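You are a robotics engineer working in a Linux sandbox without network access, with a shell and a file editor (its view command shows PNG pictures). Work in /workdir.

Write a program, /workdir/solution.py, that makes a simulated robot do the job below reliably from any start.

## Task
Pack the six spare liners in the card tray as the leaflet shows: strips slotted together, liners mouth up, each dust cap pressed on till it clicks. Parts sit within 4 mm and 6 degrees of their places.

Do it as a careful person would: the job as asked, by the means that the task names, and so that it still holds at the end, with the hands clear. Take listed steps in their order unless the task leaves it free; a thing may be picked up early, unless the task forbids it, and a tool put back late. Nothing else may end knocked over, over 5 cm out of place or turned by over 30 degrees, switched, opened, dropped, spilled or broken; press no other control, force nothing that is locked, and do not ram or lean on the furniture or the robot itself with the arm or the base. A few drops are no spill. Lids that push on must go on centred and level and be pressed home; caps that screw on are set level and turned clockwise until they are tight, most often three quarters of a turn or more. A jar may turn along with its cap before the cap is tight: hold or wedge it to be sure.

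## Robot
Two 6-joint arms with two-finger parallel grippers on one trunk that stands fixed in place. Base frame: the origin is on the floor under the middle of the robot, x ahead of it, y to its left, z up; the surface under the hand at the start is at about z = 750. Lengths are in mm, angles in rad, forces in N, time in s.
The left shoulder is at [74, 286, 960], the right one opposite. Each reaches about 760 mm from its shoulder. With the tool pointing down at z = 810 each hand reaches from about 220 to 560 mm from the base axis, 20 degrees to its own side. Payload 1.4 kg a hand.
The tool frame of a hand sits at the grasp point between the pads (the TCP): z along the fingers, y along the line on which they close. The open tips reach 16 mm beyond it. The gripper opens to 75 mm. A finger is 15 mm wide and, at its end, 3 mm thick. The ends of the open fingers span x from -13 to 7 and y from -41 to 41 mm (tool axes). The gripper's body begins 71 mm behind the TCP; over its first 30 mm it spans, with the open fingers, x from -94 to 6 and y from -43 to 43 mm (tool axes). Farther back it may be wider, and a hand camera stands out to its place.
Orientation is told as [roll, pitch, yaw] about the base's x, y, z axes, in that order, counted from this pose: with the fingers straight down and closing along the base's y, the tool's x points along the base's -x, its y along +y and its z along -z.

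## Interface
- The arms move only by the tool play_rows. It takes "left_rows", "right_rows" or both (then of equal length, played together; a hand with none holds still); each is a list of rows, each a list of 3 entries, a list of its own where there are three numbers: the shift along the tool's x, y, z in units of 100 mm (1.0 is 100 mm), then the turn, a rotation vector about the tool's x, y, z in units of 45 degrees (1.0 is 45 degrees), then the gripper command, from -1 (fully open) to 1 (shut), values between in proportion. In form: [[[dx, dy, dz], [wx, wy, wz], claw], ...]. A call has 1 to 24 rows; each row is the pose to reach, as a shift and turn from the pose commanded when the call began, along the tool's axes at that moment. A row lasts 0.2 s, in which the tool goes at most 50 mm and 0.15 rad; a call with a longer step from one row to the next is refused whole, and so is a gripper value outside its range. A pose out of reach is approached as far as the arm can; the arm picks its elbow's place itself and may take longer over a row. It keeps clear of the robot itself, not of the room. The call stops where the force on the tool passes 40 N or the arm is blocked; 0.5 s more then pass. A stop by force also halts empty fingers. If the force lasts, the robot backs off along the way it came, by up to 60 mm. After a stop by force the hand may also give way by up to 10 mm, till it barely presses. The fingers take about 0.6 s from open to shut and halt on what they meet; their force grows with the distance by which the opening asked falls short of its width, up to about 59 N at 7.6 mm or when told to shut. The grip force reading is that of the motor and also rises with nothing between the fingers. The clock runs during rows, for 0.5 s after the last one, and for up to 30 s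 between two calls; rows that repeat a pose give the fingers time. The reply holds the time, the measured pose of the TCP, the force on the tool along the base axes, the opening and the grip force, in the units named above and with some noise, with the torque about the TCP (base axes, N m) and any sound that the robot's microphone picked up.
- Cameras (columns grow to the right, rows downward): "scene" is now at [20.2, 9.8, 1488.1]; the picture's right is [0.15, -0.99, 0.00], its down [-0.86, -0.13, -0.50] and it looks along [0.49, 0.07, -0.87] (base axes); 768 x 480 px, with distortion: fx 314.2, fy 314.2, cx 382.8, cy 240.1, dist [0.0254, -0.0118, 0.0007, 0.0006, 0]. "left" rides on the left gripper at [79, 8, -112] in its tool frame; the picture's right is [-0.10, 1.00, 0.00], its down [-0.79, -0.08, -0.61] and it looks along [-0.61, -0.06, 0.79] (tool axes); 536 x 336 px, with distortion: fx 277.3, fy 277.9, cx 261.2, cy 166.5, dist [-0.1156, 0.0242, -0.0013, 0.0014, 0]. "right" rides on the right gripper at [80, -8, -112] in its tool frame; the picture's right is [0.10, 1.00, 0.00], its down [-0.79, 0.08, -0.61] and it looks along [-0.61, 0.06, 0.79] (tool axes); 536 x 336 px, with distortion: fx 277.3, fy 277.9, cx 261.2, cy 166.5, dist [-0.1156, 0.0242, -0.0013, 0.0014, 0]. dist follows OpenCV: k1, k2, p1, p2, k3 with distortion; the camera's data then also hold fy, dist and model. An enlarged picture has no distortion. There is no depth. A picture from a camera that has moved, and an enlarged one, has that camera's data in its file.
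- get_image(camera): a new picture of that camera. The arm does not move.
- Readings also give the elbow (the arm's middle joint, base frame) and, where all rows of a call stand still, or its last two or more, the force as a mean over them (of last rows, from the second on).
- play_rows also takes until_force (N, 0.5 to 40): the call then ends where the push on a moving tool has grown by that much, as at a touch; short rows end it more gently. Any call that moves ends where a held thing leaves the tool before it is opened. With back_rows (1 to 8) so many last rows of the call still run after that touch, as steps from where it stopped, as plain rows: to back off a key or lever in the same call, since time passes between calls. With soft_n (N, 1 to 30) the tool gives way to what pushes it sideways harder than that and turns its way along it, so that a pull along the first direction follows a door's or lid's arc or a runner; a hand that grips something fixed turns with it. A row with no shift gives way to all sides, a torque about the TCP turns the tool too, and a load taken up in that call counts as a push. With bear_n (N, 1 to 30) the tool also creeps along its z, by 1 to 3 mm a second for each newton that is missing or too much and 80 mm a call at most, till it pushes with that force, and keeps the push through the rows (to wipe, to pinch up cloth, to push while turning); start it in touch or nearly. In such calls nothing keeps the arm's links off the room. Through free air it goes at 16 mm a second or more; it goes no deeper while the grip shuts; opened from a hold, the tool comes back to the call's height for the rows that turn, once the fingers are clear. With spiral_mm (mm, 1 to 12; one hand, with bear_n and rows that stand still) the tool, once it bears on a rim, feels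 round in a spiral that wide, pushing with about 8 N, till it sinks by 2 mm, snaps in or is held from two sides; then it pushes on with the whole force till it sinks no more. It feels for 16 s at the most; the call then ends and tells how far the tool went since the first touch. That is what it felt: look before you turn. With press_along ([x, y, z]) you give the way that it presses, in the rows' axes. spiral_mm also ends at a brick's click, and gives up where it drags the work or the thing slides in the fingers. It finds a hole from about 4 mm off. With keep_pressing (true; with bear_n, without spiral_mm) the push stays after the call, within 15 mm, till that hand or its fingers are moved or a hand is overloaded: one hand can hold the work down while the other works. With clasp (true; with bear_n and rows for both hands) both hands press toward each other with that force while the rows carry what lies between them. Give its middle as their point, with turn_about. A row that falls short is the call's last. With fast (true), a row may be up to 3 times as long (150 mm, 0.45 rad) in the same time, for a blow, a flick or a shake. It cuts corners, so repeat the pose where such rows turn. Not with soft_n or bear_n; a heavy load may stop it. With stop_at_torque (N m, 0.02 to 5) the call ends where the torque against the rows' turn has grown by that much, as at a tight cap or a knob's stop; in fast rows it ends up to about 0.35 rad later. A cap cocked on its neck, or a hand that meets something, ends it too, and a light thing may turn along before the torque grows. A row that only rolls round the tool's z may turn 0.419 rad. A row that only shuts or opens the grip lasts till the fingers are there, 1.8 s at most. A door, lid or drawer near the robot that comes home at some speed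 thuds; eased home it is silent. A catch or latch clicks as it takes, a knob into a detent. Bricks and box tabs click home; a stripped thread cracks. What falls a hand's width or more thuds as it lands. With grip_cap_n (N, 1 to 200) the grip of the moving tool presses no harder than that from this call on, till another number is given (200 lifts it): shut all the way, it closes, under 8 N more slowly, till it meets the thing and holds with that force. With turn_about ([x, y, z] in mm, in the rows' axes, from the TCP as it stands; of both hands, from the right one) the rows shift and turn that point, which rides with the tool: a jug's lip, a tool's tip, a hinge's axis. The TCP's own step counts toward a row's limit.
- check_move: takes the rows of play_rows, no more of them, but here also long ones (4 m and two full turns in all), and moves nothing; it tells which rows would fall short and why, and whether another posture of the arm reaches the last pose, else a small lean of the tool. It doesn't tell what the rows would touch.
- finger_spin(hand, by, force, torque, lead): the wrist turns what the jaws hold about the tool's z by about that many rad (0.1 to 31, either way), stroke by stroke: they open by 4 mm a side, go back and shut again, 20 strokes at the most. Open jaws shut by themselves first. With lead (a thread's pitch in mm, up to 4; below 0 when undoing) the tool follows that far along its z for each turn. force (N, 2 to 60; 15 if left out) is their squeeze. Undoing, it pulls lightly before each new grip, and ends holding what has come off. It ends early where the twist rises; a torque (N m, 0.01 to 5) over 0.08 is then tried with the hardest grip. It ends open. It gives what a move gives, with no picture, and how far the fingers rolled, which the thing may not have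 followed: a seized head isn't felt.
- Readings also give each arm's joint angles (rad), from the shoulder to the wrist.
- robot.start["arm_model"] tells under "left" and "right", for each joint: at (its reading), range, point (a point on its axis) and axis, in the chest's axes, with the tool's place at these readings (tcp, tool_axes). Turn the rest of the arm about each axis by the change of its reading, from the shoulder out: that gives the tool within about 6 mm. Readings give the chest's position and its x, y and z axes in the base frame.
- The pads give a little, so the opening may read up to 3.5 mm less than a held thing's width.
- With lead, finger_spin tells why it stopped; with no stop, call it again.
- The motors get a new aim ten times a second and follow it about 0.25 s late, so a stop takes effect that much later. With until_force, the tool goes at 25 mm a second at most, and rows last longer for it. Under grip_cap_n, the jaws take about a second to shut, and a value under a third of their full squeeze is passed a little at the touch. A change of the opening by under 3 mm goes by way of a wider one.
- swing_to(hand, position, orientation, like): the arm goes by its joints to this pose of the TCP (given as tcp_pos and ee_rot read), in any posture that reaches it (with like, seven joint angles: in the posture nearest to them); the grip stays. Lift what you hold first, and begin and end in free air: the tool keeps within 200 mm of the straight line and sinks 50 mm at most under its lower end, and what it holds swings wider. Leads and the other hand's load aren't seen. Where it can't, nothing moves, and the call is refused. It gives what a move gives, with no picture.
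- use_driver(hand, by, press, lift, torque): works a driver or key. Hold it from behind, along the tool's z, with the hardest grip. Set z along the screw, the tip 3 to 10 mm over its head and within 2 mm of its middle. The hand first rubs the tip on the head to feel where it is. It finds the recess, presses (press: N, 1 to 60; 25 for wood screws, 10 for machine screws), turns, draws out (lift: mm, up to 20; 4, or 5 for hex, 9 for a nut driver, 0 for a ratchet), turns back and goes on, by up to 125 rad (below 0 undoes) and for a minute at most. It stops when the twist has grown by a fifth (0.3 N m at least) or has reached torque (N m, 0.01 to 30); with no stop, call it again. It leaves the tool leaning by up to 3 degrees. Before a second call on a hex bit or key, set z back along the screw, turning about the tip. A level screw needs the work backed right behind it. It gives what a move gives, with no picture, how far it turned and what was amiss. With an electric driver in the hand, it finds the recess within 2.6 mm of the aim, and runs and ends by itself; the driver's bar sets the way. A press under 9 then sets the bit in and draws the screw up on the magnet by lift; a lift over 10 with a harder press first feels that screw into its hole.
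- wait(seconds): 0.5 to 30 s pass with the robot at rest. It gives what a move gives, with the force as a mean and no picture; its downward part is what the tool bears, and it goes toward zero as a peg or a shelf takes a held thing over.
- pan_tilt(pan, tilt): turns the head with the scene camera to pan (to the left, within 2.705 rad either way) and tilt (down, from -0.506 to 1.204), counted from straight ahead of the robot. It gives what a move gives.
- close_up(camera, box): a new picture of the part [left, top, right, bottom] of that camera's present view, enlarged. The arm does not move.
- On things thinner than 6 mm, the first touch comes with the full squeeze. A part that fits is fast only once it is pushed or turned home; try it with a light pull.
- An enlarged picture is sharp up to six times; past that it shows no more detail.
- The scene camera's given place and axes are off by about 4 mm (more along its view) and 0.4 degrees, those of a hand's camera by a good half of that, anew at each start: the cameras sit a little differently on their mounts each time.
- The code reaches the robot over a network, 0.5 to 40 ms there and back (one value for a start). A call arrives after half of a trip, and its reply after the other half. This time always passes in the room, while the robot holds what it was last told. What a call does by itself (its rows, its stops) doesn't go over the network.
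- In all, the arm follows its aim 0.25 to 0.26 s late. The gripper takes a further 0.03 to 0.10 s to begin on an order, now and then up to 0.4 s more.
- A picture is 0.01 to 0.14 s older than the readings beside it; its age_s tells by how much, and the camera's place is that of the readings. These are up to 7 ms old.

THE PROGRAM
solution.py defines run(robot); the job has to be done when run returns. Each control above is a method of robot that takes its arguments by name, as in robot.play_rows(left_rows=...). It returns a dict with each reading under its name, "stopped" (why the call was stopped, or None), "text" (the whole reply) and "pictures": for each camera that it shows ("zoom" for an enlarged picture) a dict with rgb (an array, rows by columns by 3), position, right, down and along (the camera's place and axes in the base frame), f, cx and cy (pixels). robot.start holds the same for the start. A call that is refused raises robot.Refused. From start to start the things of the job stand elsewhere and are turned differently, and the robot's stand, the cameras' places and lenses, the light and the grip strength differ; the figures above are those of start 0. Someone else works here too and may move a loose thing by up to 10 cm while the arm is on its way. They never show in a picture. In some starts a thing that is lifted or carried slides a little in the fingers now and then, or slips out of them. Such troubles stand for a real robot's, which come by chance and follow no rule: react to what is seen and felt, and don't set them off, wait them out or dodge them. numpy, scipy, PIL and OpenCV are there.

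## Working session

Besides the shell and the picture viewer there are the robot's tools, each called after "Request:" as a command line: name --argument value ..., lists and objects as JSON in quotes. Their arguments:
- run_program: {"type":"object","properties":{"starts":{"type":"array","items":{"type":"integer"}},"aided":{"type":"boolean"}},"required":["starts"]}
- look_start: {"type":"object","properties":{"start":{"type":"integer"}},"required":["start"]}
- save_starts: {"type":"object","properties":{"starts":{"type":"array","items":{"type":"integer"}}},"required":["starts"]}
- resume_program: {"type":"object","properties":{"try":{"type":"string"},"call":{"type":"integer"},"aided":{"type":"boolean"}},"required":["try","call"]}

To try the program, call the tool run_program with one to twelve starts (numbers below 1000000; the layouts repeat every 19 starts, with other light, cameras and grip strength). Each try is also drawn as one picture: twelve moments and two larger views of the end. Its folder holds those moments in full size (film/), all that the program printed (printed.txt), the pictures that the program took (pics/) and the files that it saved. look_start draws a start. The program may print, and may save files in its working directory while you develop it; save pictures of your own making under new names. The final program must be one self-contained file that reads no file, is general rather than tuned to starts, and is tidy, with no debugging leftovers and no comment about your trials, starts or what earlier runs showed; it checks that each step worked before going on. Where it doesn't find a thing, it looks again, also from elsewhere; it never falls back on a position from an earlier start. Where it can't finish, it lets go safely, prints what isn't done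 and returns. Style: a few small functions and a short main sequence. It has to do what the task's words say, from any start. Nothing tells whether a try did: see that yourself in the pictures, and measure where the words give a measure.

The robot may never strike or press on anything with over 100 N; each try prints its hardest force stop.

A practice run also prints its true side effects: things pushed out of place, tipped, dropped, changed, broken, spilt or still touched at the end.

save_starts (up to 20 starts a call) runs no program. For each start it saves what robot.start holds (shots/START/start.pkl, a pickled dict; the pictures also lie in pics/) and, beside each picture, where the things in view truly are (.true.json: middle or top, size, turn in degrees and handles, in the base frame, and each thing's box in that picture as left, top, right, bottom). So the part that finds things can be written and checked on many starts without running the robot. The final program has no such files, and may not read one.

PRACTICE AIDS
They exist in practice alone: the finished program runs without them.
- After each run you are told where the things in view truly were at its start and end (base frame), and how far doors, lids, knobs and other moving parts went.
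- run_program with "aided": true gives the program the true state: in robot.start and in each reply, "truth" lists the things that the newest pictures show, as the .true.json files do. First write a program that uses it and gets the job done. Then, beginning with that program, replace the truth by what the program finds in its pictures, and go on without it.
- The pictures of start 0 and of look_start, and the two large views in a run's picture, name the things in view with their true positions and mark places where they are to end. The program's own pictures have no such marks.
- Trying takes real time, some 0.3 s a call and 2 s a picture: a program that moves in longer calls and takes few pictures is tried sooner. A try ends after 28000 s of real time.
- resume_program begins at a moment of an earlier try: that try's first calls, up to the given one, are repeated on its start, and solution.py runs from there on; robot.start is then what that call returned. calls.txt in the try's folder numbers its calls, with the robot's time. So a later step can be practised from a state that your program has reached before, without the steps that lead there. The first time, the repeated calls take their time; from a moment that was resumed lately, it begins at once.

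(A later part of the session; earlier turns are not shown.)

```bash
cd /workdir && cat src/c_vision.py src/d_survey.py
```

```text
# ---------------------------------------------------------------- pictures

EDGE_BINS = 16


class View:
    """A picture with the pose and the lens of its camera."""

    def __init__(self, picture, pose):
        self.rgb, self.pose, self.eye = picture["rgb"], pose, origin(pose)
        self.focal = np.array([picture["f"], picture.get("fy", picture["f"])])
        self.centre = np.array([picture["cx"], picture["cy"]])
        self.dist = np.array(picture.get("dist", np.zeros(5)), float)
        self.smooth = cv2.GaussianBlur(self.rgb.astype(np.float32), (0, 0), 1.0)
        self.blind = np.zeros(self.rgb.shape[:2], np.uint8)
        self._edge_maps = None

    def project(self, points):
        local = (np.asarray(points, float) - self.eye) @ self.pose[:3, :3]
        depth = np.maximum(local[..., 2], 1.0)
        x, y = local[..., 0] / depth, local[..., 1] / depth
        k1, k2, p1, p2, k3 = self.dist
        r = np.minimum(x * x + y * y, 4.0)
        gain = 1 + r * (k1 + r * (k2 + r * k3))
        bent = [x * gain + 2 * p1 * x * y + p2 * (r + 2 * x * x), y * gain + 2 * p2 * x * y + p1 * (r + 2 * y * y)]
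        return np.stack(bent, -1) * self.focal + self.centre

    def on_plane(self, pixels, height):
        """Where the rays of pixels meet a level plane."""
        flat = ((np.asarray(pixels, float) - self.centre) / self.focal).reshape(-1, 1, 2)
        flat = cv2.undistortPoints(flat, np.eye(3), self.dist)[:, 0]
        rays = np.c_[flat, np.ones(len(flat))] @ self.pose[:3, :3].T
        return (self.eye + rays * (height - self.eye[2]) / rays[:, 2:]).reshape(np.shape(pixels)[:-1] + (3,))

    def box_around(self, points):
        """The part of the picture to enlarge so that it shows the points; all of it if there are none."""
        size = np.array(self.rgb.shape[1::-1], float)
        pixels = np.array([0 * size, size]) if points is None else np.clip(self.project(points), 0, size)
        half = size / 2 * np.clip((np.ptp(pixels, axis=0) / size).max(), 0.17, 1)
        middle = np.clip((pixels.min(0) + pixels.max(0)) / 2, half, size - half)
        return np.r_[np.maximum(middle - half, 0), np.minimum(middle + half, size)].tolist()

    def shows(self, points):
        return sample(1 - self.blind, self.project(points)) > 0

    def colour(self, name):
        """The mask of one of the colours that the things have."""
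        r, g, b = np.moveaxis(self.smooth + 6, -1, 0)
        tests = {"green": lambda: (g > 1.16 * r) & (g > 0.93 * b),
                 "blue": lambda: (b > 1.5 * r) & (b > 1.2 * g),
                 "yellow": lambda: (g > 2.1 * b) & (r > g) & (r > 50),
                 "brown": lambda: (r > 1.12 * g) & (r > 1.35 * b) & (g < 2.1 * b),
                 "grey": lambda: (np.maximum(r, b) < 1.3 * g) & (g < 1.16 * r) & (g < 1.3 * b)}
        return tests[name]().astype(np.float32)

    def edge_maps(self):
        """For each direction of brightening, every pixel's distance to the nearest such edge."""
        if self._edge_maps is None:
            level = np.log(self.smooth + 30)
            dx, dy = cv2.Sobel(level, -1, 1, 0), cv2.Sobel(level, -1, 0, 1)
            best = (dx * dx + dy * dy).argmax(-1)[..., None]
            gx, gy = (np.take_along_axis(d, best, -1)[..., 0] for d in (dx, dy))
            sign = np.where(gx * dx[..., 0] + gy * dy[..., 0] < 0, -1000, 1000)
            floor = max(70, 2200 * np.median(np.hypot(gx, gy)))
            edge = cv2.Canny((gx * sign).astype(np.int16), (gy * sign).astype(np.int16), floor, 1.8 * floor, L2gradient=True)
            bins = np.arctan2(gy * sign, gx * sign) * EDGE_BINS / (2 * np.pi)
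            self._edge_maps = np.empty((EDGE_BINS,) + edge.shape, np.uint8)
            for i in range(EDGE_BINS):
                other = (edge == 0) | (np.abs((bins - i + EDGE_BINS / 2) % EDGE_BINS - EDGE_BINS / 2) > 1)
                self._edge_maps[i] = np.minimum(cv2.distanceTransform(other.astype(np.uint8), cv2.DIST_L2, 3) * 4, 255)
        return self._edge_maps

    def edge_gaps(self, pixels, normals, signed):
        """The distance from each pixel to an edge that runs the expected way."""
        maps = self.edge_maps()
        u = np.clip(pixels[..., 0] + 0.5, 0, maps.shape[2] - 1).astype(int)
        v = np.clip(pixels[..., 1] + 0.5, 0, maps.shape[1] - 1).astype(int)
        bins = np.round(heading(normals) * EDGE_BINS / (2 * np.pi)).astype(int)
        opposite = bins + np.where(signed, 0, EDGE_BINS // 2)
        return np.minimum(maps[bins % EDGE_BINS, v, u], maps[opposite % EDGE_BINS, v, u]) / 4

    def edge_offsets(self, pixels, normals, signed, reach):
        """How far along each normal the edge truly lies, and whether there is one."""
        steps = np.arange(-reach - 0.5, reach + 0.6, 0.125)
        profile = sample(self.smooth, pixels[:, None] + steps[:, None] * normals[:, None])
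        slope, steps = profile[:, 8:] - profile[:, :-8], steps[4:-4]
        strength = length(slope) * ((slope[..., 0] > 0) | ~signed[:, None]) / (profile.mean((1, 2)) + 30)[:, None]
        strength = cv2.GaussianBlur(strength, (0, 1), 3, borderType=cv2.BORDER_REPLICATE)
        peaks = strength[:, 1:-1] * (strength[:, 1:-1] >= np.maximum(strength[:, 2:], strength[:, :-2]))
        best = (peaks * np.exp(-(steps[1:-1] / reach) ** 2)).argmax(1)
        return steps[1:-1][best], peaks[np.arange(len(best)), best] > 0.02


def sample(image, pixels):
    """The image's values at pixels; zero outside of it."""
    flat = np.clip(pixels, -9, 9999).reshape(-1, 2).astype(np.float32)
    padded = np.resize(flat, (len(flat) // 1000 + 1, 1000, 2))
    values = cv2.remap(image, padded, None, cv2.INTER_LINEAR).reshape((-1,) + image.shape[2:])
    return values[:len(flat)].reshape(np.shape(pixels)[:-1] + image.shape[2:])


# ---------------------------------------------------------------- fitting outlines to pictures

def spread(*sigmas):
    """The covariance of a pose from three sigmas in mm and three in degrees."""
    return np.diag((np.array(sigmas) * [1, 1, 1, DEG, DEG, DEG]) ** 2 + 1e-12)


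def transfer(covariance, pose):
    """The covariance of a frame's nudges as nudges of a frame in which the first has this pose."""
    rotation = pose[:3, :3]
    adjoint = np.block([[rotation, np.cross(origin(pose), rotation.T).T], [0 * rotation, rotation]])
    return adjoint @ covariance @ adjoint.T


def visible_outline(view, thing, others=(), outline=None):
    edges = (outline or OUTLINES[thing.kind])(carry(inverse(thing.pose), view.eye))
    points = carry(thing.pose, edges[:, :3])
    seen = view.shows(points)
    for other in others:
        seen &= ~other.hides(view.eye, points, 1.5)
    if thing.kind in ("tray", "holder"):
        seen &= ~thing.hides(view.eye, points, -0.8)
    return edges[seen]


def drawn(view, pose, edges):
    """An outline's pixels, its normals toward the brighter side, and where that side is known."""
    pixels = view.project(carry(pose, edges[:, :3]))
    along, bright = (view.project(carry(pose, edges[:, :3] + 0.2 * edges[:, k:k + 3])) - pixels for k in (3, 6))
    normals = unit(along[..., ::-1] * [1, -1])
    return pixels, normals * np.where((normals * bright).sum(-1) < 0, -1, 1)[..., None], edges[:, 6:].any(1)


def pixel_slopes(view, pose, points):
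    """How the points' pixels move with each of the six nudges of the pose."""
    pixels = view.project(carry(pose @ nudge(np.vstack([np.zeros(6), np.eye(6) * 1e-4])), points))
    return (pixels[1:] - pixels[0]) * 1e4


def rough_fit(view, pose, edges, covariance):
    """Searches the poses that the covariance allows for the one whose outline lies nearest to edges."""
    random = np.random.default_rng(0)
    root = np.linalg.cholesky(covariance)
    edges = edges[::len(edges) // 130 + 1]
    tries, width = random.normal(size=(3000, 6)), 1.0
    tries[0] = 0
    sway = np.median(length(length(np.tensordot(root.T, pixel_slopes(view, pose, edges[:, :3]), 1)).T))
    _, normals, signed = drawn(view, pose, edges)
    while True:
        limit = np.clip(0.4 * sway * width, 2.5, 12)
        pixels = view.project(carry(pose @ nudge(tries @ root.T), edges[:, :3]))
        cost = np.minimum(view.edge_gaps(pixels, normals, signed) / limit, 1).mean(1) + 0.003 * (tries ** 2).sum(1)
        best = tries[np.argsort(cost)[:30]]
        if sway * width < 1.5:
            return pose @ nudge(root @ best[0])
        width *= 0.6
        fresh = random.multivariate_normal(np.zeros(6), np.cov(best.T) / 2 + np.eye(6) * (0.1 * width) ** 2, 900)
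        tries = np.vstack([best, np.repeat(best, 30, 0) + fresh])


class Fit:
    """A thing's pose from a picture, with its information matrix and the share of its outline that was found."""

    def __init__(self, view, thing, covariance, others=(), outline=None):
        self.pose, self.support, self.count, self.information = thing.pose, 0.0, 0, np.zeros((6, 6))
        edges = visible_outline(view, thing, others, outline)
        if len(edges) >= 12:
            self.pose = rough_fit(view, thing.pose, edges, covariance)
            edges = visible_outline(view, Thing(thing.kind, self.pose), others, outline)
        if len(edges) >= 12:
            for reach in (4, 3, 2.5, 2, 2):
                self.refine(view, edges, thing.pose, np.linalg.inv(covariance), reach)

    def refine(self, view, edges, expected, prior, reach):
        pixels, normals, signed = drawn(view, self.pose, edges)
        offsets, found = view.edge_offsets(pixels, normals, signed, reach)
        slopes = (pixel_slopes(view, self.pose, edges[:, :3]) * normals).sum(-1).T
        drift, step = as_step(inverse(expected) @ self.pose), np.zeros(6)
        for _ in range(4):
            weights = found / (1 + ((offsets - slopes @ step) / (0.25 * reach)) ** 2)
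            self.information = slopes.T @ (slopes * weights[:, None])
            step = np.linalg.solve(self.information + prior, slopes.T @ (weights * offsets) - prior @ drift)
        self.pose = self.pose @ nudge(step)
        self.count = int((found & (np.abs(offsets - slopes @ step) < 1.2)).sum())
        self.support = self.count / len(edges)


# ---------------------------------------------------------------- finding things in a wide view

FLAT = spread(8, 8, 3, 0.3, 0.3, 4)


def camera_pose(picture):
    pose = shift(picture["position"])
    pose[:3, :3] = Rotation.from_matrix(np.array([picture[k] for k in ("right", "down", "along")]).T).as_matrix()
    return pose


def mosaic(tiles):
    """Joins enlarged pictures of one camera into a single picture."""
    focal = min(tile["f"] for tile in tiles)
    spans = [(np.array([[0, 0], tile["rgb"].shape[1::-1]]) - [tile["cx"], tile["cy"]]) * focal / tile["f"] for tile in tiles]
    low, high = np.min(spans, (0, 1)), np.max(spans, (0, 1))
    rgb = np.zeros((int(high[1] - low[1]), int(high[0] - low[0]), 3), np.uint8)
    for tile, span in zip(tiles, spans):
        warp = np.c_[np.eye(2) * focal / tile["f"], span[0] - low]
        cv2.warpAffine(np.ascontiguousarray(tile["rgb"]), warp, rgb.shape[1::-1], rgb, cv2.INTER_CUBIC, cv2.BORDER_TRANSPARENT)
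    return {"rgb": rgb, "f": focal, "cx": -low[0], "cy": -low[1]}


def blobs(mask, least):
    """The pixels of each connected patch of a mask, the largest first."""
    count, labels, stats, _ = cv2.connectedComponentsWithStats(mask.astype(np.uint8))
    large = [i for i in np.argsort(-stats[:, cv2.CC_STAT_AREA]) if i and stats[i, cv2.CC_STAT_AREA] >= least]
    return [np.argwhere(labels == i)[:, ::-1] for i in large]


def opened(mask, size):
    return cv2.morphologyEx(mask, cv2.MORPH_OPEN, cv2.getStructuringElement(cv2.MORPH_ELLIPSE, (size, size)))


def bench_points(height, step):
    """A grid of points over all that the arms can reach."""
    return np.stack(np.meshgrid(np.arange(180, 820, step), np.arange(-620, 740, step), [height], indexing="ij"), -1)[:, :, 0]


def find_fixture(view, kind, colour, height, turns):
    """The best match for a large thing's outline among the places that have its colour."""
    points = bench_points(BENCH + height, 7.0)
    share = cv2.blur(sample(view.colour(colour), view.project(points)), (13, 13))
    places = points[share > 0.4 * share.max()] - Z * height
    matches = []
    for angle in turns:
        edges = OUTLINES[kind](carry(turn(Z, -angle), view.eye - places.mean(0)))
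        poses = shift(places) @ turn(Z, angle)
        cost = np.minimum(view.edge_gaps(*drawn(view, poses, edges[::len(edges) // 60])), 9).mean(1)
        matches += [(cost[i], poses[i]) for i in np.argsort(cost)[:2]]
    matches.sort(key=lambda match: match[0])
    best = max((Fit(view, Thing(kind, pose), FLAT) for _, pose in matches[:4]), key=lambda fit: fit.support)
    return best
```

```bash
cd /workdir && cat src/e_arm.py src/f_plan.py
```

```text
# ---------------------------------------------------------------- an arm

OPEN = 75.0
FRICTION = np.array([0.2, 0.7, 0.45, 0.35, 0.35, 0.38]) * DEG     # how far each joint trails its command
# What sets the true hand apart from its reading: the base's shift, the joints' offsets,
# their sag under weight and the camera's shift and turn on its mount.
USUAL_ERRORS = np.r_[np.zeros(9), np.full(6, 0.3 * DEG), np.zeros(6)]
ERROR_SIGMAS = np.r_[7, 7, 3, np.full(6, 1.8 * DEG), np.full(6, 0.3 * DEG), np.full(3, 2.0), np.full(3, 0.25 * DEG)]
MODEL_NOISE = spread(0.7, 0.7, 0.7, 0.2, 0.2, 0.2)


def hand_spheres(opening):
    """The fingers, gripper and camera as spheres (x, y, z, radius) in the tool's frame."""
    spheres = [(x, y, -84, 19) for x in (-78, -44, -10) for y in (-28, 0, 28)]
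    spheres += [(-44, 0, z, 33) for z in (-112, -140, -166)] + [(10, 0, -126, 22), (45, 0, -126, 22), (84, 0, -124, 24)]
    for z in (14, 6, -3, -14, -26, -40, -56):
        radius = np.interp(z, (-63, -15, 15), (12.5, 3.5, 1.5))
        back = np.interp(z, (-58, -38, 15), (-94, -55, -6))
        for x in np.linspace(back + radius, 6 - radius, int((6 - back) / (2 * radius + 6)) + 1):
            spheres += [(x, side * (opening / 2 + radius), z, radius) for side in (-1, 1)]
    return np.array(spheres)


def row_count(poses, stride):
    """How many rows lie between the first of these poses and each of them, at a stride in mm."""
    steps = inverse(poses[:-1]) @ poses[1:]
    turned = Rotation.from_matrix(steps[:, :3, :3]).magnitude()
    return np.r_[0, np.cumsum(np.maximum(length(origin(steps)), 330 * turned) / stride + 1e-9)]


class Arm:
    """Moves one arm along joint paths, making up for friction and for the error of its readings."""

    def __init__(self, robot, side):
        self.robot, self.side = robot, side
        outward = 1 if side == "left" else -1
        self.base = np.array([60, 300 * outward, 960.0])
        self.parked = np.array([1.45 * outward, -0.3, 0.15, 1.1, 0, 0])
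        self.read(robot.start)
        self.lead = np.zeros(6)          # command minus reading
        self.opening, self.held = OPEN, None
        picture = robot.start["pictures"][side]
        self.mount = inverse(joint_frames(self.base, self.joints)[-1]) @ camera_pose(picture)
        self.mount[:3, 3] = 79.5, 7.8 * outward, -112
        self.lens = View(picture, np.eye(4))
        self.errors, self.error_covariance, self.sightings = USUAL_ERRORS, np.diag(ERROR_SIGMAS ** 2), []

    def read(self, reply):
        value = lambda name: reply[f"{self.side}_{name}"]
        roll, pitch, yaw = value("ee_rot")
        self.joints = solve_joints(self.base, shift(value("tcp_pos")) @ turn(Z, yaw) @ turn(Y, pitch) @ turn(X, roll) @ DOWN)
        self.width, self.force = value("gripper_width"), np.array(value("force"))

    # ---- where the hand truly is

    def joint_errors(self, joints, errors):
        frames = joint_frames(self.base, np.nan_to_num(joints))
        weights = [(2, origin(frames[2])), (3, origin(frames[3])), (6, carry(frames[6], (-30, 0, -110)))]
        levers = [sum(at - origin(frames[i]) for last, at in weights if i < last) for i in range(6)]
        torques = [(np.cross(Z, levers[i]) * (frames[i][..., :3, :3] @ JOINT_AXES[i])).sum(-1) / 100 for i in range(6)]
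        return errors[..., 3:9] + errors[..., 9:15] * np.stack(torques, -1)

    def frames(self, joints, errors=None):
        errors = self.errors if errors is None else errors
        return joint_frames(self.base + errors[..., :3], joints + self.joint_errors(joints, errors))

    def camera(self, joints, errors):
        return self.frames(joints, errors)[-1] @ self.mount @ nudge(errors[..., 15:])

    @property
    def pose(self):
        return self.frames(self.joints)[-1]

    @property
    def load(self):
        """What it holds, where it now is."""
        return Thing(self.held.kind, self.pose @ self.held.pose)

    def joints_for(self, poses, margin=0.0):
        """The readings at which the tool truly has these poses; NaN where it can't."""
        true = solve_joints(self.base + self.errors[:3], poses)
        joints = true - self.joint_errors(true - self.errors[3:9], self.errors)
        inside = ((joints > JOINT_LOW + margin) & (joints < JOINT_HIGH - margin)).all(-1)
        return np.where(inside[..., None], joints, np.nan)

    def camera_slopes(self, joints, frame):
        """How the errors shift and turn a frame that rides with the camera."""
        cameras = self.camera(joints, self.errors + np.vstack([0 * ERROR_SIGMAS, np.diag(ERROR_SIGMAS) * 1e-3]))
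        return as_step(inverse(frame) @ cameras[1:] @ inverse(cameras[0]) @ frame).T / (ERROR_SIGMAS * 1e-3)

    def doubt(self, view, frame):
        """The covariance with which a frame may seem displaced in a view of this hand's camera."""
        slopes = self.camera_slopes(view.joints, frame)
        return slopes @ self.error_covariance @ slopes.T + transfer(MODEL_NOISE, inverse(frame) @ view.pose)

    def learn(self, view, fit, true_pose):
        """Fits the errors anew, with one more sighting of a thing whose pose is known."""
        noise = np.linalg.inv(fit.information + np.eye(6) * 1e-4) + transfer(MODEL_NOISE, inverse(fit.pose) @ view.pose)
        self.sightings.append((view.joints, inverse(view.pose) @ fit.pose, true_pose, np.linalg.inv(noise)))
        for _ in range(4):
            information = np.diag(ERROR_SIGMAS ** -2.0)
            pull = information @ (USUAL_ERRORS - self.errors)
            for joints, seen, true, weight in self.sightings:
                seeming = self.camera(joints, self.errors) @ seen
                slopes, miss = self.camera_slopes(joints, seeming), as_step(inverse(seeming) @ true)
                information, pull = information + slopes.T @ weight @ slopes, pull + slopes.T @ weight @ miss
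            self.error_covariance = np.linalg.inv(information)
            self.errors = self.errors + self.error_covariance @ pull

    def look(self, points=None):
        """A view from the hand's camera, enlarged around the points if there are any."""
        seen = None if points is None else carry(inverse(self.camera(self.joints, self.errors)), points)
        picture = self.robot.close_up(camera=self.side, box=self.lens.box_around(seen))["pictures"]["zoom"]
        view = View(picture, self.camera(self.joints, self.errors))
        view.joints, view.tool = self.joints, self.pose
        for side in (-1, 1):
            corners = [(x, side * (self.width / 2 + y), z) for z, xs, ys in ((18, (-9, 9), (-2, 6)), (-15, (-37, 9), (-2, 11)), (-71, (-90, 9), (-2, 34)))
                       for x in xs for y in ys]
            cv2.fillConvexPoly(view.blind, cv2.convexHull(view.project(carry(view.tool, corners)).astype(np.int32)), 1)
        return view

    # ---- moving

    def play(self, commands, **options):
        """Plays rows that end at these commanded joint angles."""
        poses = joint_frames(self.base, np.vstack([self.joints + self.lead, commands]))[-1]
        steps = as_step(inverse(poses[0]) @ poses[1:])
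        rows = [[(step[:3] / 100).tolist(), (step[3:] / (45 * DEG)).tolist(), 1 - 2 * self.opening / OPEN] for step in steps]
        reply = self.robot.play_rows(**{f"{self.side}_rows": rows}, **options)
        self.read(reply)
        self.lead = np.zeros(6) if reply["stopped"] else commands[-1] - self.joints
        return reply

    def drive(self, stops, touching=False, **options):
        """Plays a row for each of these joint angles, with the command as far ahead as friction holds the joint back."""
        leads = [np.clip(self.lead, -FRICTION, FRICTION)]
        for move in np.diff(np.vstack([self.joints, stops]), axis=0):
            leads.append(np.clip(leads[-1] + 1.5 * move, -FRICTION, FRICTION))
        for commands in np.array_split(stops + leads[1:], (len(stops) + 23) // 24):
            reply = self.play(commands, **options)
            if reply["stopped"]:
                raise Trouble(f"the {self.side} arm was stopped: {reply['stopped']}")
        if not touching:
            self.lead = np.where(np.abs(leads[-1]) < FRICTION, np.clip(self.lead, -FRICTION, FRICTION), leads[-1])
        return reply

    def follow(self, path, stride=36.0, touching=False):
        """Goes through joint angles, easing in and out."""
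        path = np.vstack([self.joints, path])
        path = np.vstack([np.linspace(a, b, 2 + int(np.abs(b - a).max() / 0.02)) for a, b in zip(path, path[1:])])
        along = row_count(joint_frames(self.base, path)[-1], stride)
        ramp = np.arange(1, int(along[-1] + min(along[-1], 2)) + 3)
        pace = np.cumsum(np.minimum(np.minimum(ramp, ramp[::-1]), 3))
        return self.drive(np.stack([np.interp(pace / pace[-1] * along[-1], along, column) for column in path.T], -1), touching)

    def reach(self, poses):
        joints = self.joints_for(poses)
        if np.isnan(joints).any():
            raise Trouble(f"a pose is out of the {self.side} arm's reach")
        return joints

    def line_to(self, pose, stride=20.0, touching=False):
        return self.follow(self.reach(between(self.pose, pose, np.linspace(0.25, 1, 4))), stride, touching)

    def settle(self, pose, tolerance=1.5, tries=5):
        """Corrects what friction left over, in free air."""
        for _ in range(tries):
            miss = as_step(inverse(pose) @ self.pose)
            if length(miss[:3]) < tolerance and length(miss[3:]) < tolerance / 120:
                return
            self.follow([0.3 * self.joints + 0.7 * self.reach(pose)])

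    def slopes(self, point):
        """How a point that rides with the tool moves with each joint."""
        frames = joint_frames(self.base, self.joints)
        return np.array([np.cross(frame[:3, :3] @ axis, carry(frames[-1], point) - origin(frame))
                         for frame, axis in zip(frames, JOINT_AXES)]).T

    def rub(self, point, pivot, stroke, sink):
        """Rubs a point of what it holds to and fro with the light joints, while the shoulder leans on it by sink mm."""
        slopes = self.slopes(point)
        task = np.vstack([slopes, 0.25 * self.slopes(pivot), np.diag([30, 900, 900, 30, 30, 20])])
        move = np.linalg.lstsq(task, np.r_[stroke, np.zeros(9)], rcond=None)[0]
        lead = np.array([0, FRICTION[1] - sink / slopes[2, 1], 0.5 * FRICTION[2], 0, 0, 0])
        rows = np.arange(1, 25)[:, None]
        easing, shares = np.minimum(rows / 3, 1), np.interp(rows, (1, 6, 16, 23, 24), (0, 1, -1, 0.3, 0))
        return self.play(self.joints + self.lead + easing * (lead - self.lead) + shares * move)

    def grip(self, opening, force=200):
        self.opening = float(opening)
        return self.play(np.tile(self.joints + self.lead, (4, 1)), grip_cap_n=force)


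# ---------------------------------------------------------------- keeping clear

# The links as spheres: the joint that carries each, its place in that joint's frame, its radius.
LINK_SPHERES = [(1, (0, 0, 170), 42), (2, (0, 0, 0), 50), (2, (65, 0, 60), 40), (2, (125, 0, 60), 38),
                (2, (185, 0, 60), 38), (3, (0, 0, 0), 45), (3, (74, 0, 55), 42)]
FAR = 60.0


def room_around(centres, radii, things):
    """For each set of spheres, its least distance from the things, up to FAR."""
    room = np.full(centres.shape[:-1], FAR)
    for thing in things:
        near = np.ones(room.shape, bool)
        if thing.kind in PROFILES:
            near = np.abs(centres - origin(thing.pose)).max(-1) < PROFILES[thing.kind][-1, 0] + 30 + radii + FAR
        room[near] = np.minimum(room[near], thing.distance(centres[near]) - np.broadcast_to(radii, room.shape)[near])
    return room.min(-1)


def arm_spheres(arm, joints, opening, held=None):
    frames = arm.frames(joints)
    hand = np.vstack([hand_spheres(opening)] + ([held.spheres()] if held else []))
    links = np.stack([carry(frames[joint], at) for joint, at, _ in LINK_SPHERES], -2)
    return np.concatenate([carry(frames[-1], hand[:, :3]), links], -2), np.r_[hand[:, 3], [r for _, _, r in LINK_SPHERES]]


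def clearance(arm, joints, things, opening, held=None):
    """The least room around the arm at each row of joint angles; far below zero where it can't get there."""
    valid = ~np.isnan(joints[..., 0])
    room = np.full(valid.shape, -99.0)
    if valid.any():
        centres, radii = arm_spheres(arm, joints[valid], opening, held)
        above_bench = centres[..., 2] - radii - BENCH
        above_bench[(radii < 10) & (above_bench > 0)] = FAR       # the fingers may come close
        room[valid] = np.minimum(room_around(centres, radii, things), above_bench.min(-1))
    return room


def plan_route(arm, goal, things):
    """Joint angles to pass on the way to the goal: the shortest of many routes that keeps well clear."""
    random = np.random.default_rng(0)
    ends = np.array([arm.joints, goal])
    end_room = clearance(arm, ends, things, arm.width, arm.held)
    end_places = origin(arm.frames(ends)[-1])
    for wanted, scatter in ((45, 0.0), (45, 0.2), (25, 0.3), (10, 0.5)):
        heights = random.uniform(0, 1, (60, 2, 1)) ** 2
        heights[0] = 0
        raised = ends + heights * [0, -0.7, 0, 0.2, 0, 0] + random.normal(0, scatter, (60, 2, 6))
        corners = np.insert(np.tile(ends, (60, 1, 1)), [1, 1], np.clip(raised, JOINT_LOW + 0.03, JOINT_HIGH - 0.03), 1)
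        routes = np.concatenate([np.linspace(corners[:, i], corners[:, i + 1], count, axis=1) for i, count in enumerate((10, 36, 10))], 1)
        places = origin(arm.frames(routes)[-1])
        for i in np.argsort(length(np.diff(places, axis=1)).sum(1)):
            needed = np.minimum(wanted, (end_room - 1 + 0.12 * length(places[i, :, None] - end_places)).min(1))
            high_enough = places[i, :, 2].min() > min(BENCH + 130, end_places[:, 2].min() - 3)
            if high_enough and (clearance(arm, routes[i], things, arm.width, arm.held) >= needed).all():
                return corners[i, 1:]
    raise Trouble(f"no clear route for the {arm.side} arm")


def viewpoints(arm, target, things, count):
    """Postures, as unlike one another as can be, from which the hand's camera faces a point."""
    azimuth, slant, roll, distance = grid(np.arange(-90, 91, 15) * DEG, np.arange(10, 56, 15) * DEG,
                                          np.arange(-75, 76, 25) * DEG, (290, 350))
    cameras = (shift(target) @ turn(Z, heading(target - arm.base) + azimuth) @ turn(Y, np.pi - slant)
               @ shift(0, 0, -distance) @ turn(Z, np.pi / 2 + roll) @ turn(X, 10 * DEG))
    joints = arm.joints_for(cameras @ inverse(arm.mount), 0.12)
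    joints = joints[(clearance(arm, joints, things, OPEN) > 45) & (origin(cameras @ inverse(arm.mount))[:, 2] > BENCH + 150)]
    if not len(joints):
        return []
    chosen = [joints[length(joints - joints.mean(0)).argmin()]]
    while len(chosen) < count:
        unlike = length((joints[:, None] - chosen) * [2, 2, 2, 1.5, 1, 0.5]).min(1)
        chosen.append(joints[unlike.argmax()])
    return chosen


# ---------------------------------------------------------------- choosing grips

# For each kind: the opening to pick it with and to let go with, how far the hand backs off, how high it is lifted.
HANDLING = {"long strip": (30, 20, 60, 30), "short strip": (30, 20, 60, 30), "liner": (75, 63, 70, 40),
            "cap": (66, 50, 45, 25), "tray": (40, 30, 50, 20)}


class Grips:
    """Ways to hold a thing: the tool's pose in its frame on closing and once it hangs free, and the cost of each."""

    def __init__(self, closing, cost, holding=None):
        self.closing, self.cost, self.holding = closing, cost, closing if holding is None else holding


def strip_grips(strip):
    """The fingers may meet a far strip at a slant; it swings into line with them as it leaves the rails."""
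    spots = (0, -CELL, CELL) if strip.kind == "long strip" else (-30, 30)
    along, flip, pitch, slant = grid(spots, (0, np.pi), np.arange(-55, 31, 5) * DEG, np.arange(-24, 25, 4) * DEG)
    hinge = shift(along, 0, STRIP_HEIGHT - 10 + 10 * np.abs(slant))
    tool = shift(0, 0, 3 + 10 * np.abs(slant)) @ turn(Z, flip) @ turn(Y, pitch) @ DOWN
    cost = 12 * np.abs(slant) + 3 * (pitch + 20 * DEG) ** 2 + np.abs(along) / 40
    return Grips(hinge @ turn(X, slant) @ tool, cost, hinge @ tool)


def strain(joints):
    """A cost that grows toward the joints' limits; infinite beyond them."""
    spare = np.minimum(joints - JOINT_LOW, JOINT_HIGH - joints)
    return np.nan_to_num((8 * np.maximum([0.3, 0.3, 0.55, 0.25, 0.25, 0.25] - spare, 0) ** 2).sum(-1), nan=np.inf)


def crowding(room, wanted):
    return np.where(room > 0.3 * wanted, 4 * np.maximum(1 - room / wanted, 0) ** 2, np.inf)


class Carry:
    """A planned carry: the arm, the thing, the grip on closing and while holding, and where the thing goes."""

    def __init__(self, cost, arm, thing, closing, holding, place):
        self.cost, self.arm, self.thing, self.closing, self.holding, self.place = cost, arm, thing, closing, holding, place


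def pick_costs(arm, thing, grips, others):
    opening, _, back, lift = HANDLING[thing.kind]
    picks = thing.pose @ grips.closing
    joints = arm.joints_for(np.array([picks, picks @ shift(0, 0, -back), shift(0, 0, lift) @ picks]), 0.04)
    cost = grips.cost + strain(joints).max(0)
    able = cost < np.inf
    cost[able] += crowding(clearance(arm, joints[:, able], others, opening).min(0), 14)
    cost[able] += crowding(clearance(arm, joints[0, able], [thing], opening), 4)
    return cost


def plan_carry(arm, thing, grips, places, place_costs, drop, others):
    """The cheapest carry to one of the places, coming down on it from a height of drop; None if there is none."""
    cost = pick_costs(arm, thing, grips, others)
    able = np.argsort(cost)[:min(300, (cost < np.inf).sum())]
    if not len(able) or not len(places):
        return None
    _, opening, back, _ = HANDLING[thing.kind]
    grip, place = grid(able, np.arange(len(places)))
    tools = places[place] @ grips.holding[grip]
    joints = arm.joints_for(np.array([tools, tools @ shift(0, 0, -back), shift(0, 0, drop) @ tools]), 0.06)
    cost = cost[grip] + (place_costs + np.zeros(len(places)))[place] + strain(joints).max(0)
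    order = np.argsort(cost)[:(cost < np.inf).sum()]
    best = None
    for batch in np.array_split(order, len(order) // 300 + 1):
        if not len(batch) or (best and best.cost < cost[batch[0]]):
            break
        total = cost[batch] + crowding(clearance(arm, joints[:, batch], others, opening).min(0), 9)
        i = batch[total.argmin()]
        if total.min() < (best.cost if best else np.inf):
            best = Carry(total.min(), arm, thing, grips.closing[grip[i]], grips.holding[grip[i]], places[place[i]])
    return best
```

```bash
cd /workdir && cat src/g_cell.py src/h_strips.py harness.py dev.py solution.py layouts.py build.py
```

```text
# ---------------------------------------------------------------- the workplace

def note(*a, **k):
    pass


class Cell:
    """The robot and what it knows of the things on the bench."""

    def __init__(self, robot):
        self.robot = robot
        self.arms = [Arm(robot, "left"), Arm(robot, "right")]
        self.head = self.tray = self.holder = self.rack = None
        self.fixed, self.loose, self.packed = [], [], []       # packed things have their pose in the tray's frame

    @property
    def contents(self):
        return [Thing(thing.kind, self.tray.pose @ thing.pose) for thing in self.packed]

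    def things(self, but=None):
        return [thing for thing in self.fixed + self.loose + [self.tray] + self.contents if thing is not but]

    def head_look(self, points):
        """An enlarged view of the points from the head, blind where the arms are."""
        picture = self.robot.close_up(camera="scene", box=self.head.box_around(points))["pictures"]["zoom"]
        view = View(picture, self.head.pose)
        for arm in self.arms:
            centres, radii = arm_spheres(arm, arm.joints, arm.width)
            for pixel, size in zip(view.project(centres), (radii + 7) * view.focal[0] / length(centres - view.eye)):
                cv2.circle(view.blind, tuple(pixel.astype(int).tolist()), int(size), 1, -1)
        return view

    def park(self, arm):
        if np.abs(arm.joints - arm.parked).max() > 0.15:
            arm.follow(plan_route(arm, arm.parked, self.things()))

    def travel(self, arm, joints):
        """Parks the other arm and takes this one to a posture, the last stretch after a fresh reading."""
        self.park(self.arms[arm is self.arms[0]])
        route = np.vstack([arm.joints, plan_route(arm, joints, self.things())])
        route = np.vstack([np.linspace(a, b, 30) for a, b in zip(route, route[1:])])
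        remaining = row_count(arm.frames(route[::-1])[-1], 1.0)[::-1]
        if remaining[0] > 120:
            arm.follow(route[remaining > 40])
            route = route[remaining <= 40]
        arm.follow(route, 20)

    def calibrate(self, arm):
        """Learns the errors of an arm's readings from views of the tray."""
        for joints in viewpoints(arm, carry(self.tray.pose, 40 * Z), self.things(), 7):
            self.travel(arm, joints)
            view = arm.look()
            fit = Fit(view, self.tray, 2 * arm.doubt(view, self.tray.pose), self.things(but=self.tray))
            note("cal", view, fit, self.tray)
            if fit.support > 0.6:
                arm.learn(view, fit, self.tray.pose)
        if len(arm.sightings) < 4:
            raise Trouble(f"the {arm.side} hand's camera did not find the tray")

    def see_tray(self, arm, view=None):
        """The tray's pose as this hand now sees it."""
        view = view or arm.look()
        others = self.things(but=self.tray) + ([arm.load] if arm.held else [])
        for play in (3, 12):
            fit = Fit(view, self.tray, 2 * arm.doubt(view, self.tray.pose) + spread(play, play, 1, 0.2, 0.2, play / 2), others)
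            note("tray", view, fit, self.tray, others)
            if fit.support > 0.65 and fit.count > 40:
                self.tray.pose = levelled(fit.pose, BENCH)
                return fit.pose
        raise Trouble("the tray is not where it was")

    def see(self, arm, thing):
        """A loose thing's pose as this hand now sees it."""
        view = arm.look()
        others = self.things(but=thing)
        fit = Fit(view, thing, arm.doubt(view, thing.pose) + spread(3, 3, 0.5, 0.5, 0.1, 0.5), others)
        note("see", view, fit, thing, others)
        return fit.pose


def pick_up(cell, plan):
    """Looks at the thing from just above, grips it and lifts it clear."""
    arm, thing = plan.arm, plan.thing
    opening, _, back, lift = HANDLING[thing.kind]
    cell.travel(arm, arm.reach(thing.pose @ plan.closing @ shift(0, 0, -back)))
    pose = cell.see(arm, thing)
    grasp = pose @ plan.closing
    arm.opening = opening
    arm.line_to(grasp @ shift(0, 0, -0.6 * back))
    arm.line_to(grasp @ shift(0, 0, -10), 8)
    arm.line_to(grasp, 3)
    arm.settle(grasp, 2.5)
    slant = as_step(plan.closing @ inverse(plan.holding))[3]
    off = as_step(inverse(grasp) @ arm.pose) * [1, 0, 1, 0, 1, 0]
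    r = arm.grip(0, 4 if abs(slant) > 0.1 else 200)
    note("gripped", arm.width, off, slant, r[arm.side + "_finger_force"])
    arm.held = Thing(thing.kind, inverse(plan.holding @ nudge(off)))
    cell.loose.remove(thing)
    lifted = shift(0, 0, lift + 5) @ pose @ shift(0, 0, 260) @ turn(X, 0.1 * slant) @ shift(0, 0, -260) @ plan.closing
    for _ in range(3):
        arm.line_to(lifted, 4, touching=True)
        note("lifted", arm.width, origin(arm.pose - lifted), arm.force)
        if origin(lifted - arm.pose)[2] < 8:
            break
    arm.grip(0)


# ---------------------------------------------------------------- the strips

STRIP_PLACES = [("long strip", shift(0, 0, CARD))] + [("short strip", shift(x * CELL / 2, 0, CARD) @ turn(Z, 90 * DEG)) for x in (1, -1)]
BOTH_WAYS = turn(Z, np.array([0, np.pi]))
RIM = TRAY_HEIGHT - CARD       # how far a strip sinks from the tray's rim to its floor


def inspect_strip(cell, arm, place):
    """Shows the strip's face to the head, above the tray, to learn how it sits in the fingers."""
    yaw, rise = grid(np.arange(-80, 81, 10) * DEG, (95, 130))
    poses = cell.tray.pose @ place @ shift(0, 0, rise) @ turn(Z, yaw)
    joints = arm.joints_for(poses @ inverse(arm.held.pose), 0.08)
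    scores = np.where(clearance(arm, joints, cell.things(), arm.width, arm.held) > 15, -0.15 * np.abs(yaw) - rise / 500, -np.inf)
    for i in np.flatnonzero(scores > -np.inf):
        eye = carry(inverse(poses[i]), cell.head.eye)
        rays = unit(carry(poses[i], strip_outline(arm.held.kind, eye)[:, :3]) - cell.head.eye)
        centres, radii = arm_spheres(arm, joints[i], arm.width)
        free = (length(np.cross(rays[:, None], centres - cell.head.eye)) > radii + 7).all(1)
        scores[i] += free.mean() + 2 * min(abs(unit(eye)[1]), 0.35)
    if scores.max() == -np.inf:
        raise Trouble("there is no room to look at the strip")
    cell.travel(arm, joints[scores.argmax()])
    view = arm.look()
    tray_near = cell.see_tray(arm, view)
    strip = arm.load
    head = cell.head_look(np.vstack([strip.corners(15), cell.tray.corners(10)]))
    tray_far = Fit(head, cell.tray, spread(3, 3, 1, 0.3, 0.3, 1), cell.things(but=cell.tray) + [strip])
    strip_far = Fit(head, strip, transfer(spread(4, 2, 4, 0.7, 4, 0.7), inverse(arm.held.pose)))
    note("far tray", head, tray_far, cell.tray, [strip]); note("far strip", head, strip_far, strip)
    strip.pose = tray_near @ inverse(tray_far.pose) @ strip_far.pose
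    # The pads fix the strip's plane; only its place within that plane is taken from the head's view.
    found = as_step(inverse(arm.load.pose) @ strip.pose)
    weight = np.linalg.inv(np.linalg.inv(strip_far.information + 1e-6 * np.eye(6)) + spread(0.5, 0.5, 0.5, 0.2, 0.2, 0.2))
    strip.pose = arm.load.pose @ nudge(np.linalg.solve(weight + np.linalg.inv(spread(9, 0.7, 9, 0.3, 9, 0.3)), weight @ found))
    near = Fit(view, strip, transfer(spread(0.2, 1.5, 0.2, 0.4, 0.1, 0.4), inverse(arm.held.pose)))
    note("found", found * [1, 1, 1, 57, 57, 57]); note("near strip", view, near, arm.load)
    arm.held.pose = inverse(arm.pose) @ near.pose


def strip_at(half, ahead, near_height, far_height):
    """A strip's pose over its grooves, from the heights of its near corner (at +x) and its far one."""
    return shift(ahead, 0, (near_height + far_height) / 2) @ turn(Y, (far_height - near_height) / (2 * half))


def find_grooves(cell, arm, place):
    """Rubs first one bottom corner and then the other over the rim until both have dropped into their grooves."""
    half = STRIP_LENGTH[arm.held.kind] / 2 - 3
    corners, grip = np.array([X, -X]) * half, inverse(arm.held.pose)
    rubs = [0, 0]
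    while max(rubs) < 5:
        rim = cell.see_tray(arm) @ place @ shift(0, 0, RIM)
        _, aside, heights = carry(inverse(rim) @ arm.load.pose, corners).T
        note("ends", rubs, _[0] - half, aside, heights)
        inside = (heights < -3.5) & (np.abs(aside) < 2)
        if inside.all():
            return True
        end = int(inside[0])
        if heights[end] < -5:
            return False
        if heights[end] > 14:
            arm.line_to(rim @ strip_at(half, 0, 8, 18) @ grip, 6, touching=True)
            continue
        level = min(heights[end], 0) - 0.5
        arm.line_to(rim @ (strip_at(half, 3, -11, level) if end else strip_at(half, 0, level, 10)) @ grip, 2, touching=True)
        point, pivot = carry(arm.held.pose, corners[[end, 1 - end]])
        arm.rub(point, pivot, rim[:3, 1] * (7 + 2 * rubs[end]) * (-1) ** rubs[end], 3 + rubs[end])
        rubs[end] += 1
    return False
"""dev helpers used inside runs"""
import sys,os,pickle,time,traceback; sys.path.insert(0,'/workdir')
import prog; from prog import *
from dev import draw
np.set_printoptions(precision=1,suppress=True,linewidth=190)
def log(*a):
    with open('log.txt','a') as f: print(*a,file=f)
def st(p):
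    s=as_step(p); return np.r_[s[:3],s[3:]/DEG].round(2).tolist()
KIND={'brown card tray':'tray','long card strip':'long strip','short card strip':'short strip','spare glass liner':'liner','yellow dust cap':'cap'}
def truth_things(T):
    return [Thing(KIND[t['name']],shift(t['centre'][0],t['centre'][1],t['foot_top_z'][0])@turn(Z,t['yaw']*DEG)) for t in T if t['name'] in KIND]
def brief(T,name): return [(t['centre'],t['yaw'],t['tilt']) for t in T if name in t['name']]
N=[0]
def keep(name,view,things=(),others=(),**k):
    N[0]+=1; os.makedirs('k',exist_ok=True); f=f'k/{N[0]:03d}_{name}'
    im=view.rgb[...,::-1].copy(); im[cv2.morphologyEx(view.blind,cv2.MORPH_GRADIENT,np.ones((2,2),np.uint8))>0]=(255,255,0)
    for t in things: draw(im,view,t,others=[o for o in others if o is not t])
    cv2.imwrite(f+'.jpg',im,[1,92])
    pickle.dump(dict(pic=dict(rgb=view.rgb,f=view.focal[0],cx=view.centre[0],cy=view.centre[1]),pose=view.pose,blind=np.packbits(view.blind),tool=getattr(view,'tool',None),joints=getattr(view,'joints',None),things=things,others=others,**k),open(f+'.pkl','wb'))
    return f
def scene_zoom(robot,p,w=150):
    pic=robot.get_image(camera='scene')['pictures']['scene'] if not hasattr(scene_zoom,'v') else None
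    if pic: scene_zoom.v=View(pic,camera_pose(pic))
    u,v=scene_zoom.v.project(p); h=w*480/768
    return robot.close_up(camera='scene',box=[u-w/2,v-h/2,u+w/2,v+h/2])

def fmt(x):
    if isinstance(x,np.ndarray): return str(x.round(1).tolist()).replace(',','')
    if isinstance(x,(float,np.floating)): return f'{x:.2f}'
    return str(x)
def note(tag,*a):
    if a and isinstance(a[0],View):
        v,f,t=a[:3]; o=a[3] if len(a)>3 else ()
        n=keep(tag.replace(' ','_'),v,[Thing(t.kind,f.pose)],o,prior=t.pose)
        log(f'  [{n[2:]}]',fmt(np.array(st(inverse(t.pose)@f.pose))),f'{f.support:.2f} {f.count}')
    else: log(tag,*map(fmt,a))
prog.note=note
def truth(cell,*names,p=None):
    r=cell.robot.close_up(camera='scene',box=cell.head.box_around(cell.tray.corners(70) if p is None else p)); z=r['pictures']['zoom']; n=keep('truth',View(z,camera_pose(z)))
    log(f'  [{n[2:]}]',*[str(brief(r.get('truth',[]),n)).replace('.0','').replace(',','') for n in names])
def setup(robot,sides=(0,1)):
    cell=Cell(robot)
    for a in cell.arms: a.follow([np.r_[a.joints[0],a.parked[1:]],a.parked])
    robot.pan_tilt(pan=0.0,tilt=0.95)
    r=robot.get_image(camera='scene'); things=truth_things(r['truth']); cell.tray=tray=[t for t in things if t.kind=='tray'][0]; p=r['pictures']['scene']; cell.head=View(p,camera_pose(p))
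    f=Fit(cell.head_look(tray.corners(20)),tray,FLAT); tray.pose=shift(origin(tray.pose))@turn(Z,heading(f.pose[:3,0]))
    cell.head=View(p,shift(origin(tray.pose-f.pose))@camera_pose(p)); cell.loose=[t for t in things if t is not tray]
    S=sorted([t for t in things if 'strip' in t.kind],key=lambda t:-t.pose[0,3]); cell.holder=Thing('holder',S[1].pose@shift(0,0,-6)); cell.fixed=[cell.holder]
    for i in sides: cell.calibrate(cell.arms[i])
    return cell
def save_state(name,cell,**k):
    robot=cell.robot
    for o in [cell]+cell.arms: o.robot=None
    pickle.dump((cell,k),open(name+'.pkl','wb'))
    for o in [cell]+cell.arms: o.robot=robot
    r=robot.wait(seconds=0.5); log('STATE',name,r['time'])
def load_state(f,robot):
    cell,k=pickle.load(open(f,'rb'))
    for o in [cell]+cell.arms: o.robot=robot
    return cell,k
import sys,glob,json,pickle,time; sys.path.insert(0,'/workdir')
import prog; from prog import *; from mont import mont
np.set_printoptions(precision=1,suppress=True,linewidth=190)
def pic(f):
    p=json.load(open(f[:-4]+'.json')); p['rgb']=cv2.imread(f)[...,::-1].copy(); return p
def survey_data(s):
    d=glob.glob(f'/workdir/runs/00[45]_start{s}')[0]
    t=[pic(f) for f in sorted(glob.glob(d+'/pics/*zoom.png'))[:6]]
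    return View(mosaic(t),camera_pose(t[0])),pickle.load(open(d+'/truth.pkl','rb'))
def draw(im,view,thing,col=(255,0,255),others=(),outline=None,k=1):
    e=visible_outline(view,thing,others,outline)
    if len(e):
        for u in view.project(carry(thing.pose,e[:,:3])): cv2.circle(im,tuple(((np.clip(u,-999,9999)+.5)*k*16-8).astype(int)),12,col,-1,cv2.LINE_AA,4)
def rect(v,o,ex,ey,w,h,s,gain=1.3):
    A,B=np.meshgrid(np.arange(-w*s,w*s)/s,np.arange(-h*s,h*s)/s)
    im=np.clip(sample(v.rgb,v.project(np.array(o)+A[...,None]*np.array(ex)+B[...,None]*np.array(ey)))[...,::-1]*float(gain),0,255).astype(np.uint8).copy()
    for x in range(-w//10*10,w,10):
        for y in range(-h//10*10,h,10): cv2.circle(im,(int((x+w)*s),int((y+h)*s)),4 if x==y==0 else 2 if x%50==0 and y%50==0 else 0,(255,0,255),-1)
    return im
SURV=(2,4,5,7,9,10,11,12,14,15,17,18)
import sys; sys.path.insert(0,'/workdir')
from harness import *
def run(robot):
    cell=setup(robot,(1,)); arm=cell.arms[1]
    for n,(kind,place) in enumerate(STRIP_PLACES):
        save_state(f's{n}',cell)
        s=[t for t in cell.loose if t.kind==kind][0]
        plan=plan_carry(arm,s,strip_grips(s),cell.tray.pose@place@BOTH_WAYS,0,95,cell.things(but=s)); note('PLAN',kind,plan.cost,origin(plan.holding),plan.holding[:3,2])
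        place=inverse(cell.tray.pose)@plan.place; arm.grip(75)
        pick_up(cell,plan)
        if carry(plan.holding,X)[0]<origin(plan.holding)[0]: place=place@BOTH_WAYS[1]; arm.held.pose=arm.held.pose@BOTH_WAYS[1]
        for trial in range(3):
            inspect_strip(cell,arm,place); note('est',carry(arm.load.pose,Z*33)); truth(cell,kind.split()[0],'tray')
            cell.travel(arm,arm.reach(cell.tray.pose@place@shift(0,0,85)@inverse(arm.held.pose)))
            ok=find_grooves(cell,arm,place); note('RESULT',ok)
            if ok:
                for z in (20,-6):
                    D=cell.see_tray(arm)@place; arm.line_to(D@shift(0,0,z)@inverse(arm.held.pose),4,True); note('down',np.array(st(inverse(D)@arm.load.pose)),arm.force)
            truth(cell,kind.split()[0],'tray')
            if ok and trial: break
            arm.line_to(cell.tray.pose@place@shift(0,0,90)@inverse(arm.held.pose),6,True)
        arm.grip(20); arm.held=None; arm.line_to(arm.pose@shift(0,0,-60)); cell.packed.append(Thing(kind,place))
import json,glob,pickle,numpy as np
def layout(s):
    T=[]
    src=[json.load(open(f)) for f in glob.glob(f'/workdir/shots/{s}/pics/*.true.json')]+[pickle.load(open(f,'rb')) for f in glob.glob(f'/workdir/runs/*_start{s}/truth.pkl')]
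    for L in src:
        for t in (L if isinstance(L,list) else L.get('things',[])):
            if 'centre' in t and not any(u['name']==t['name'] and np.linalg.norm(np.subtract(u['centre'],t['centre']))<15 for u in T): T.append(t)
    return T
import glob
s=''.join(open(f).read() for f in sorted(glob.glob('/workdir/src/*.py')))
open('/workdir/prog.py','w').write(s)
```

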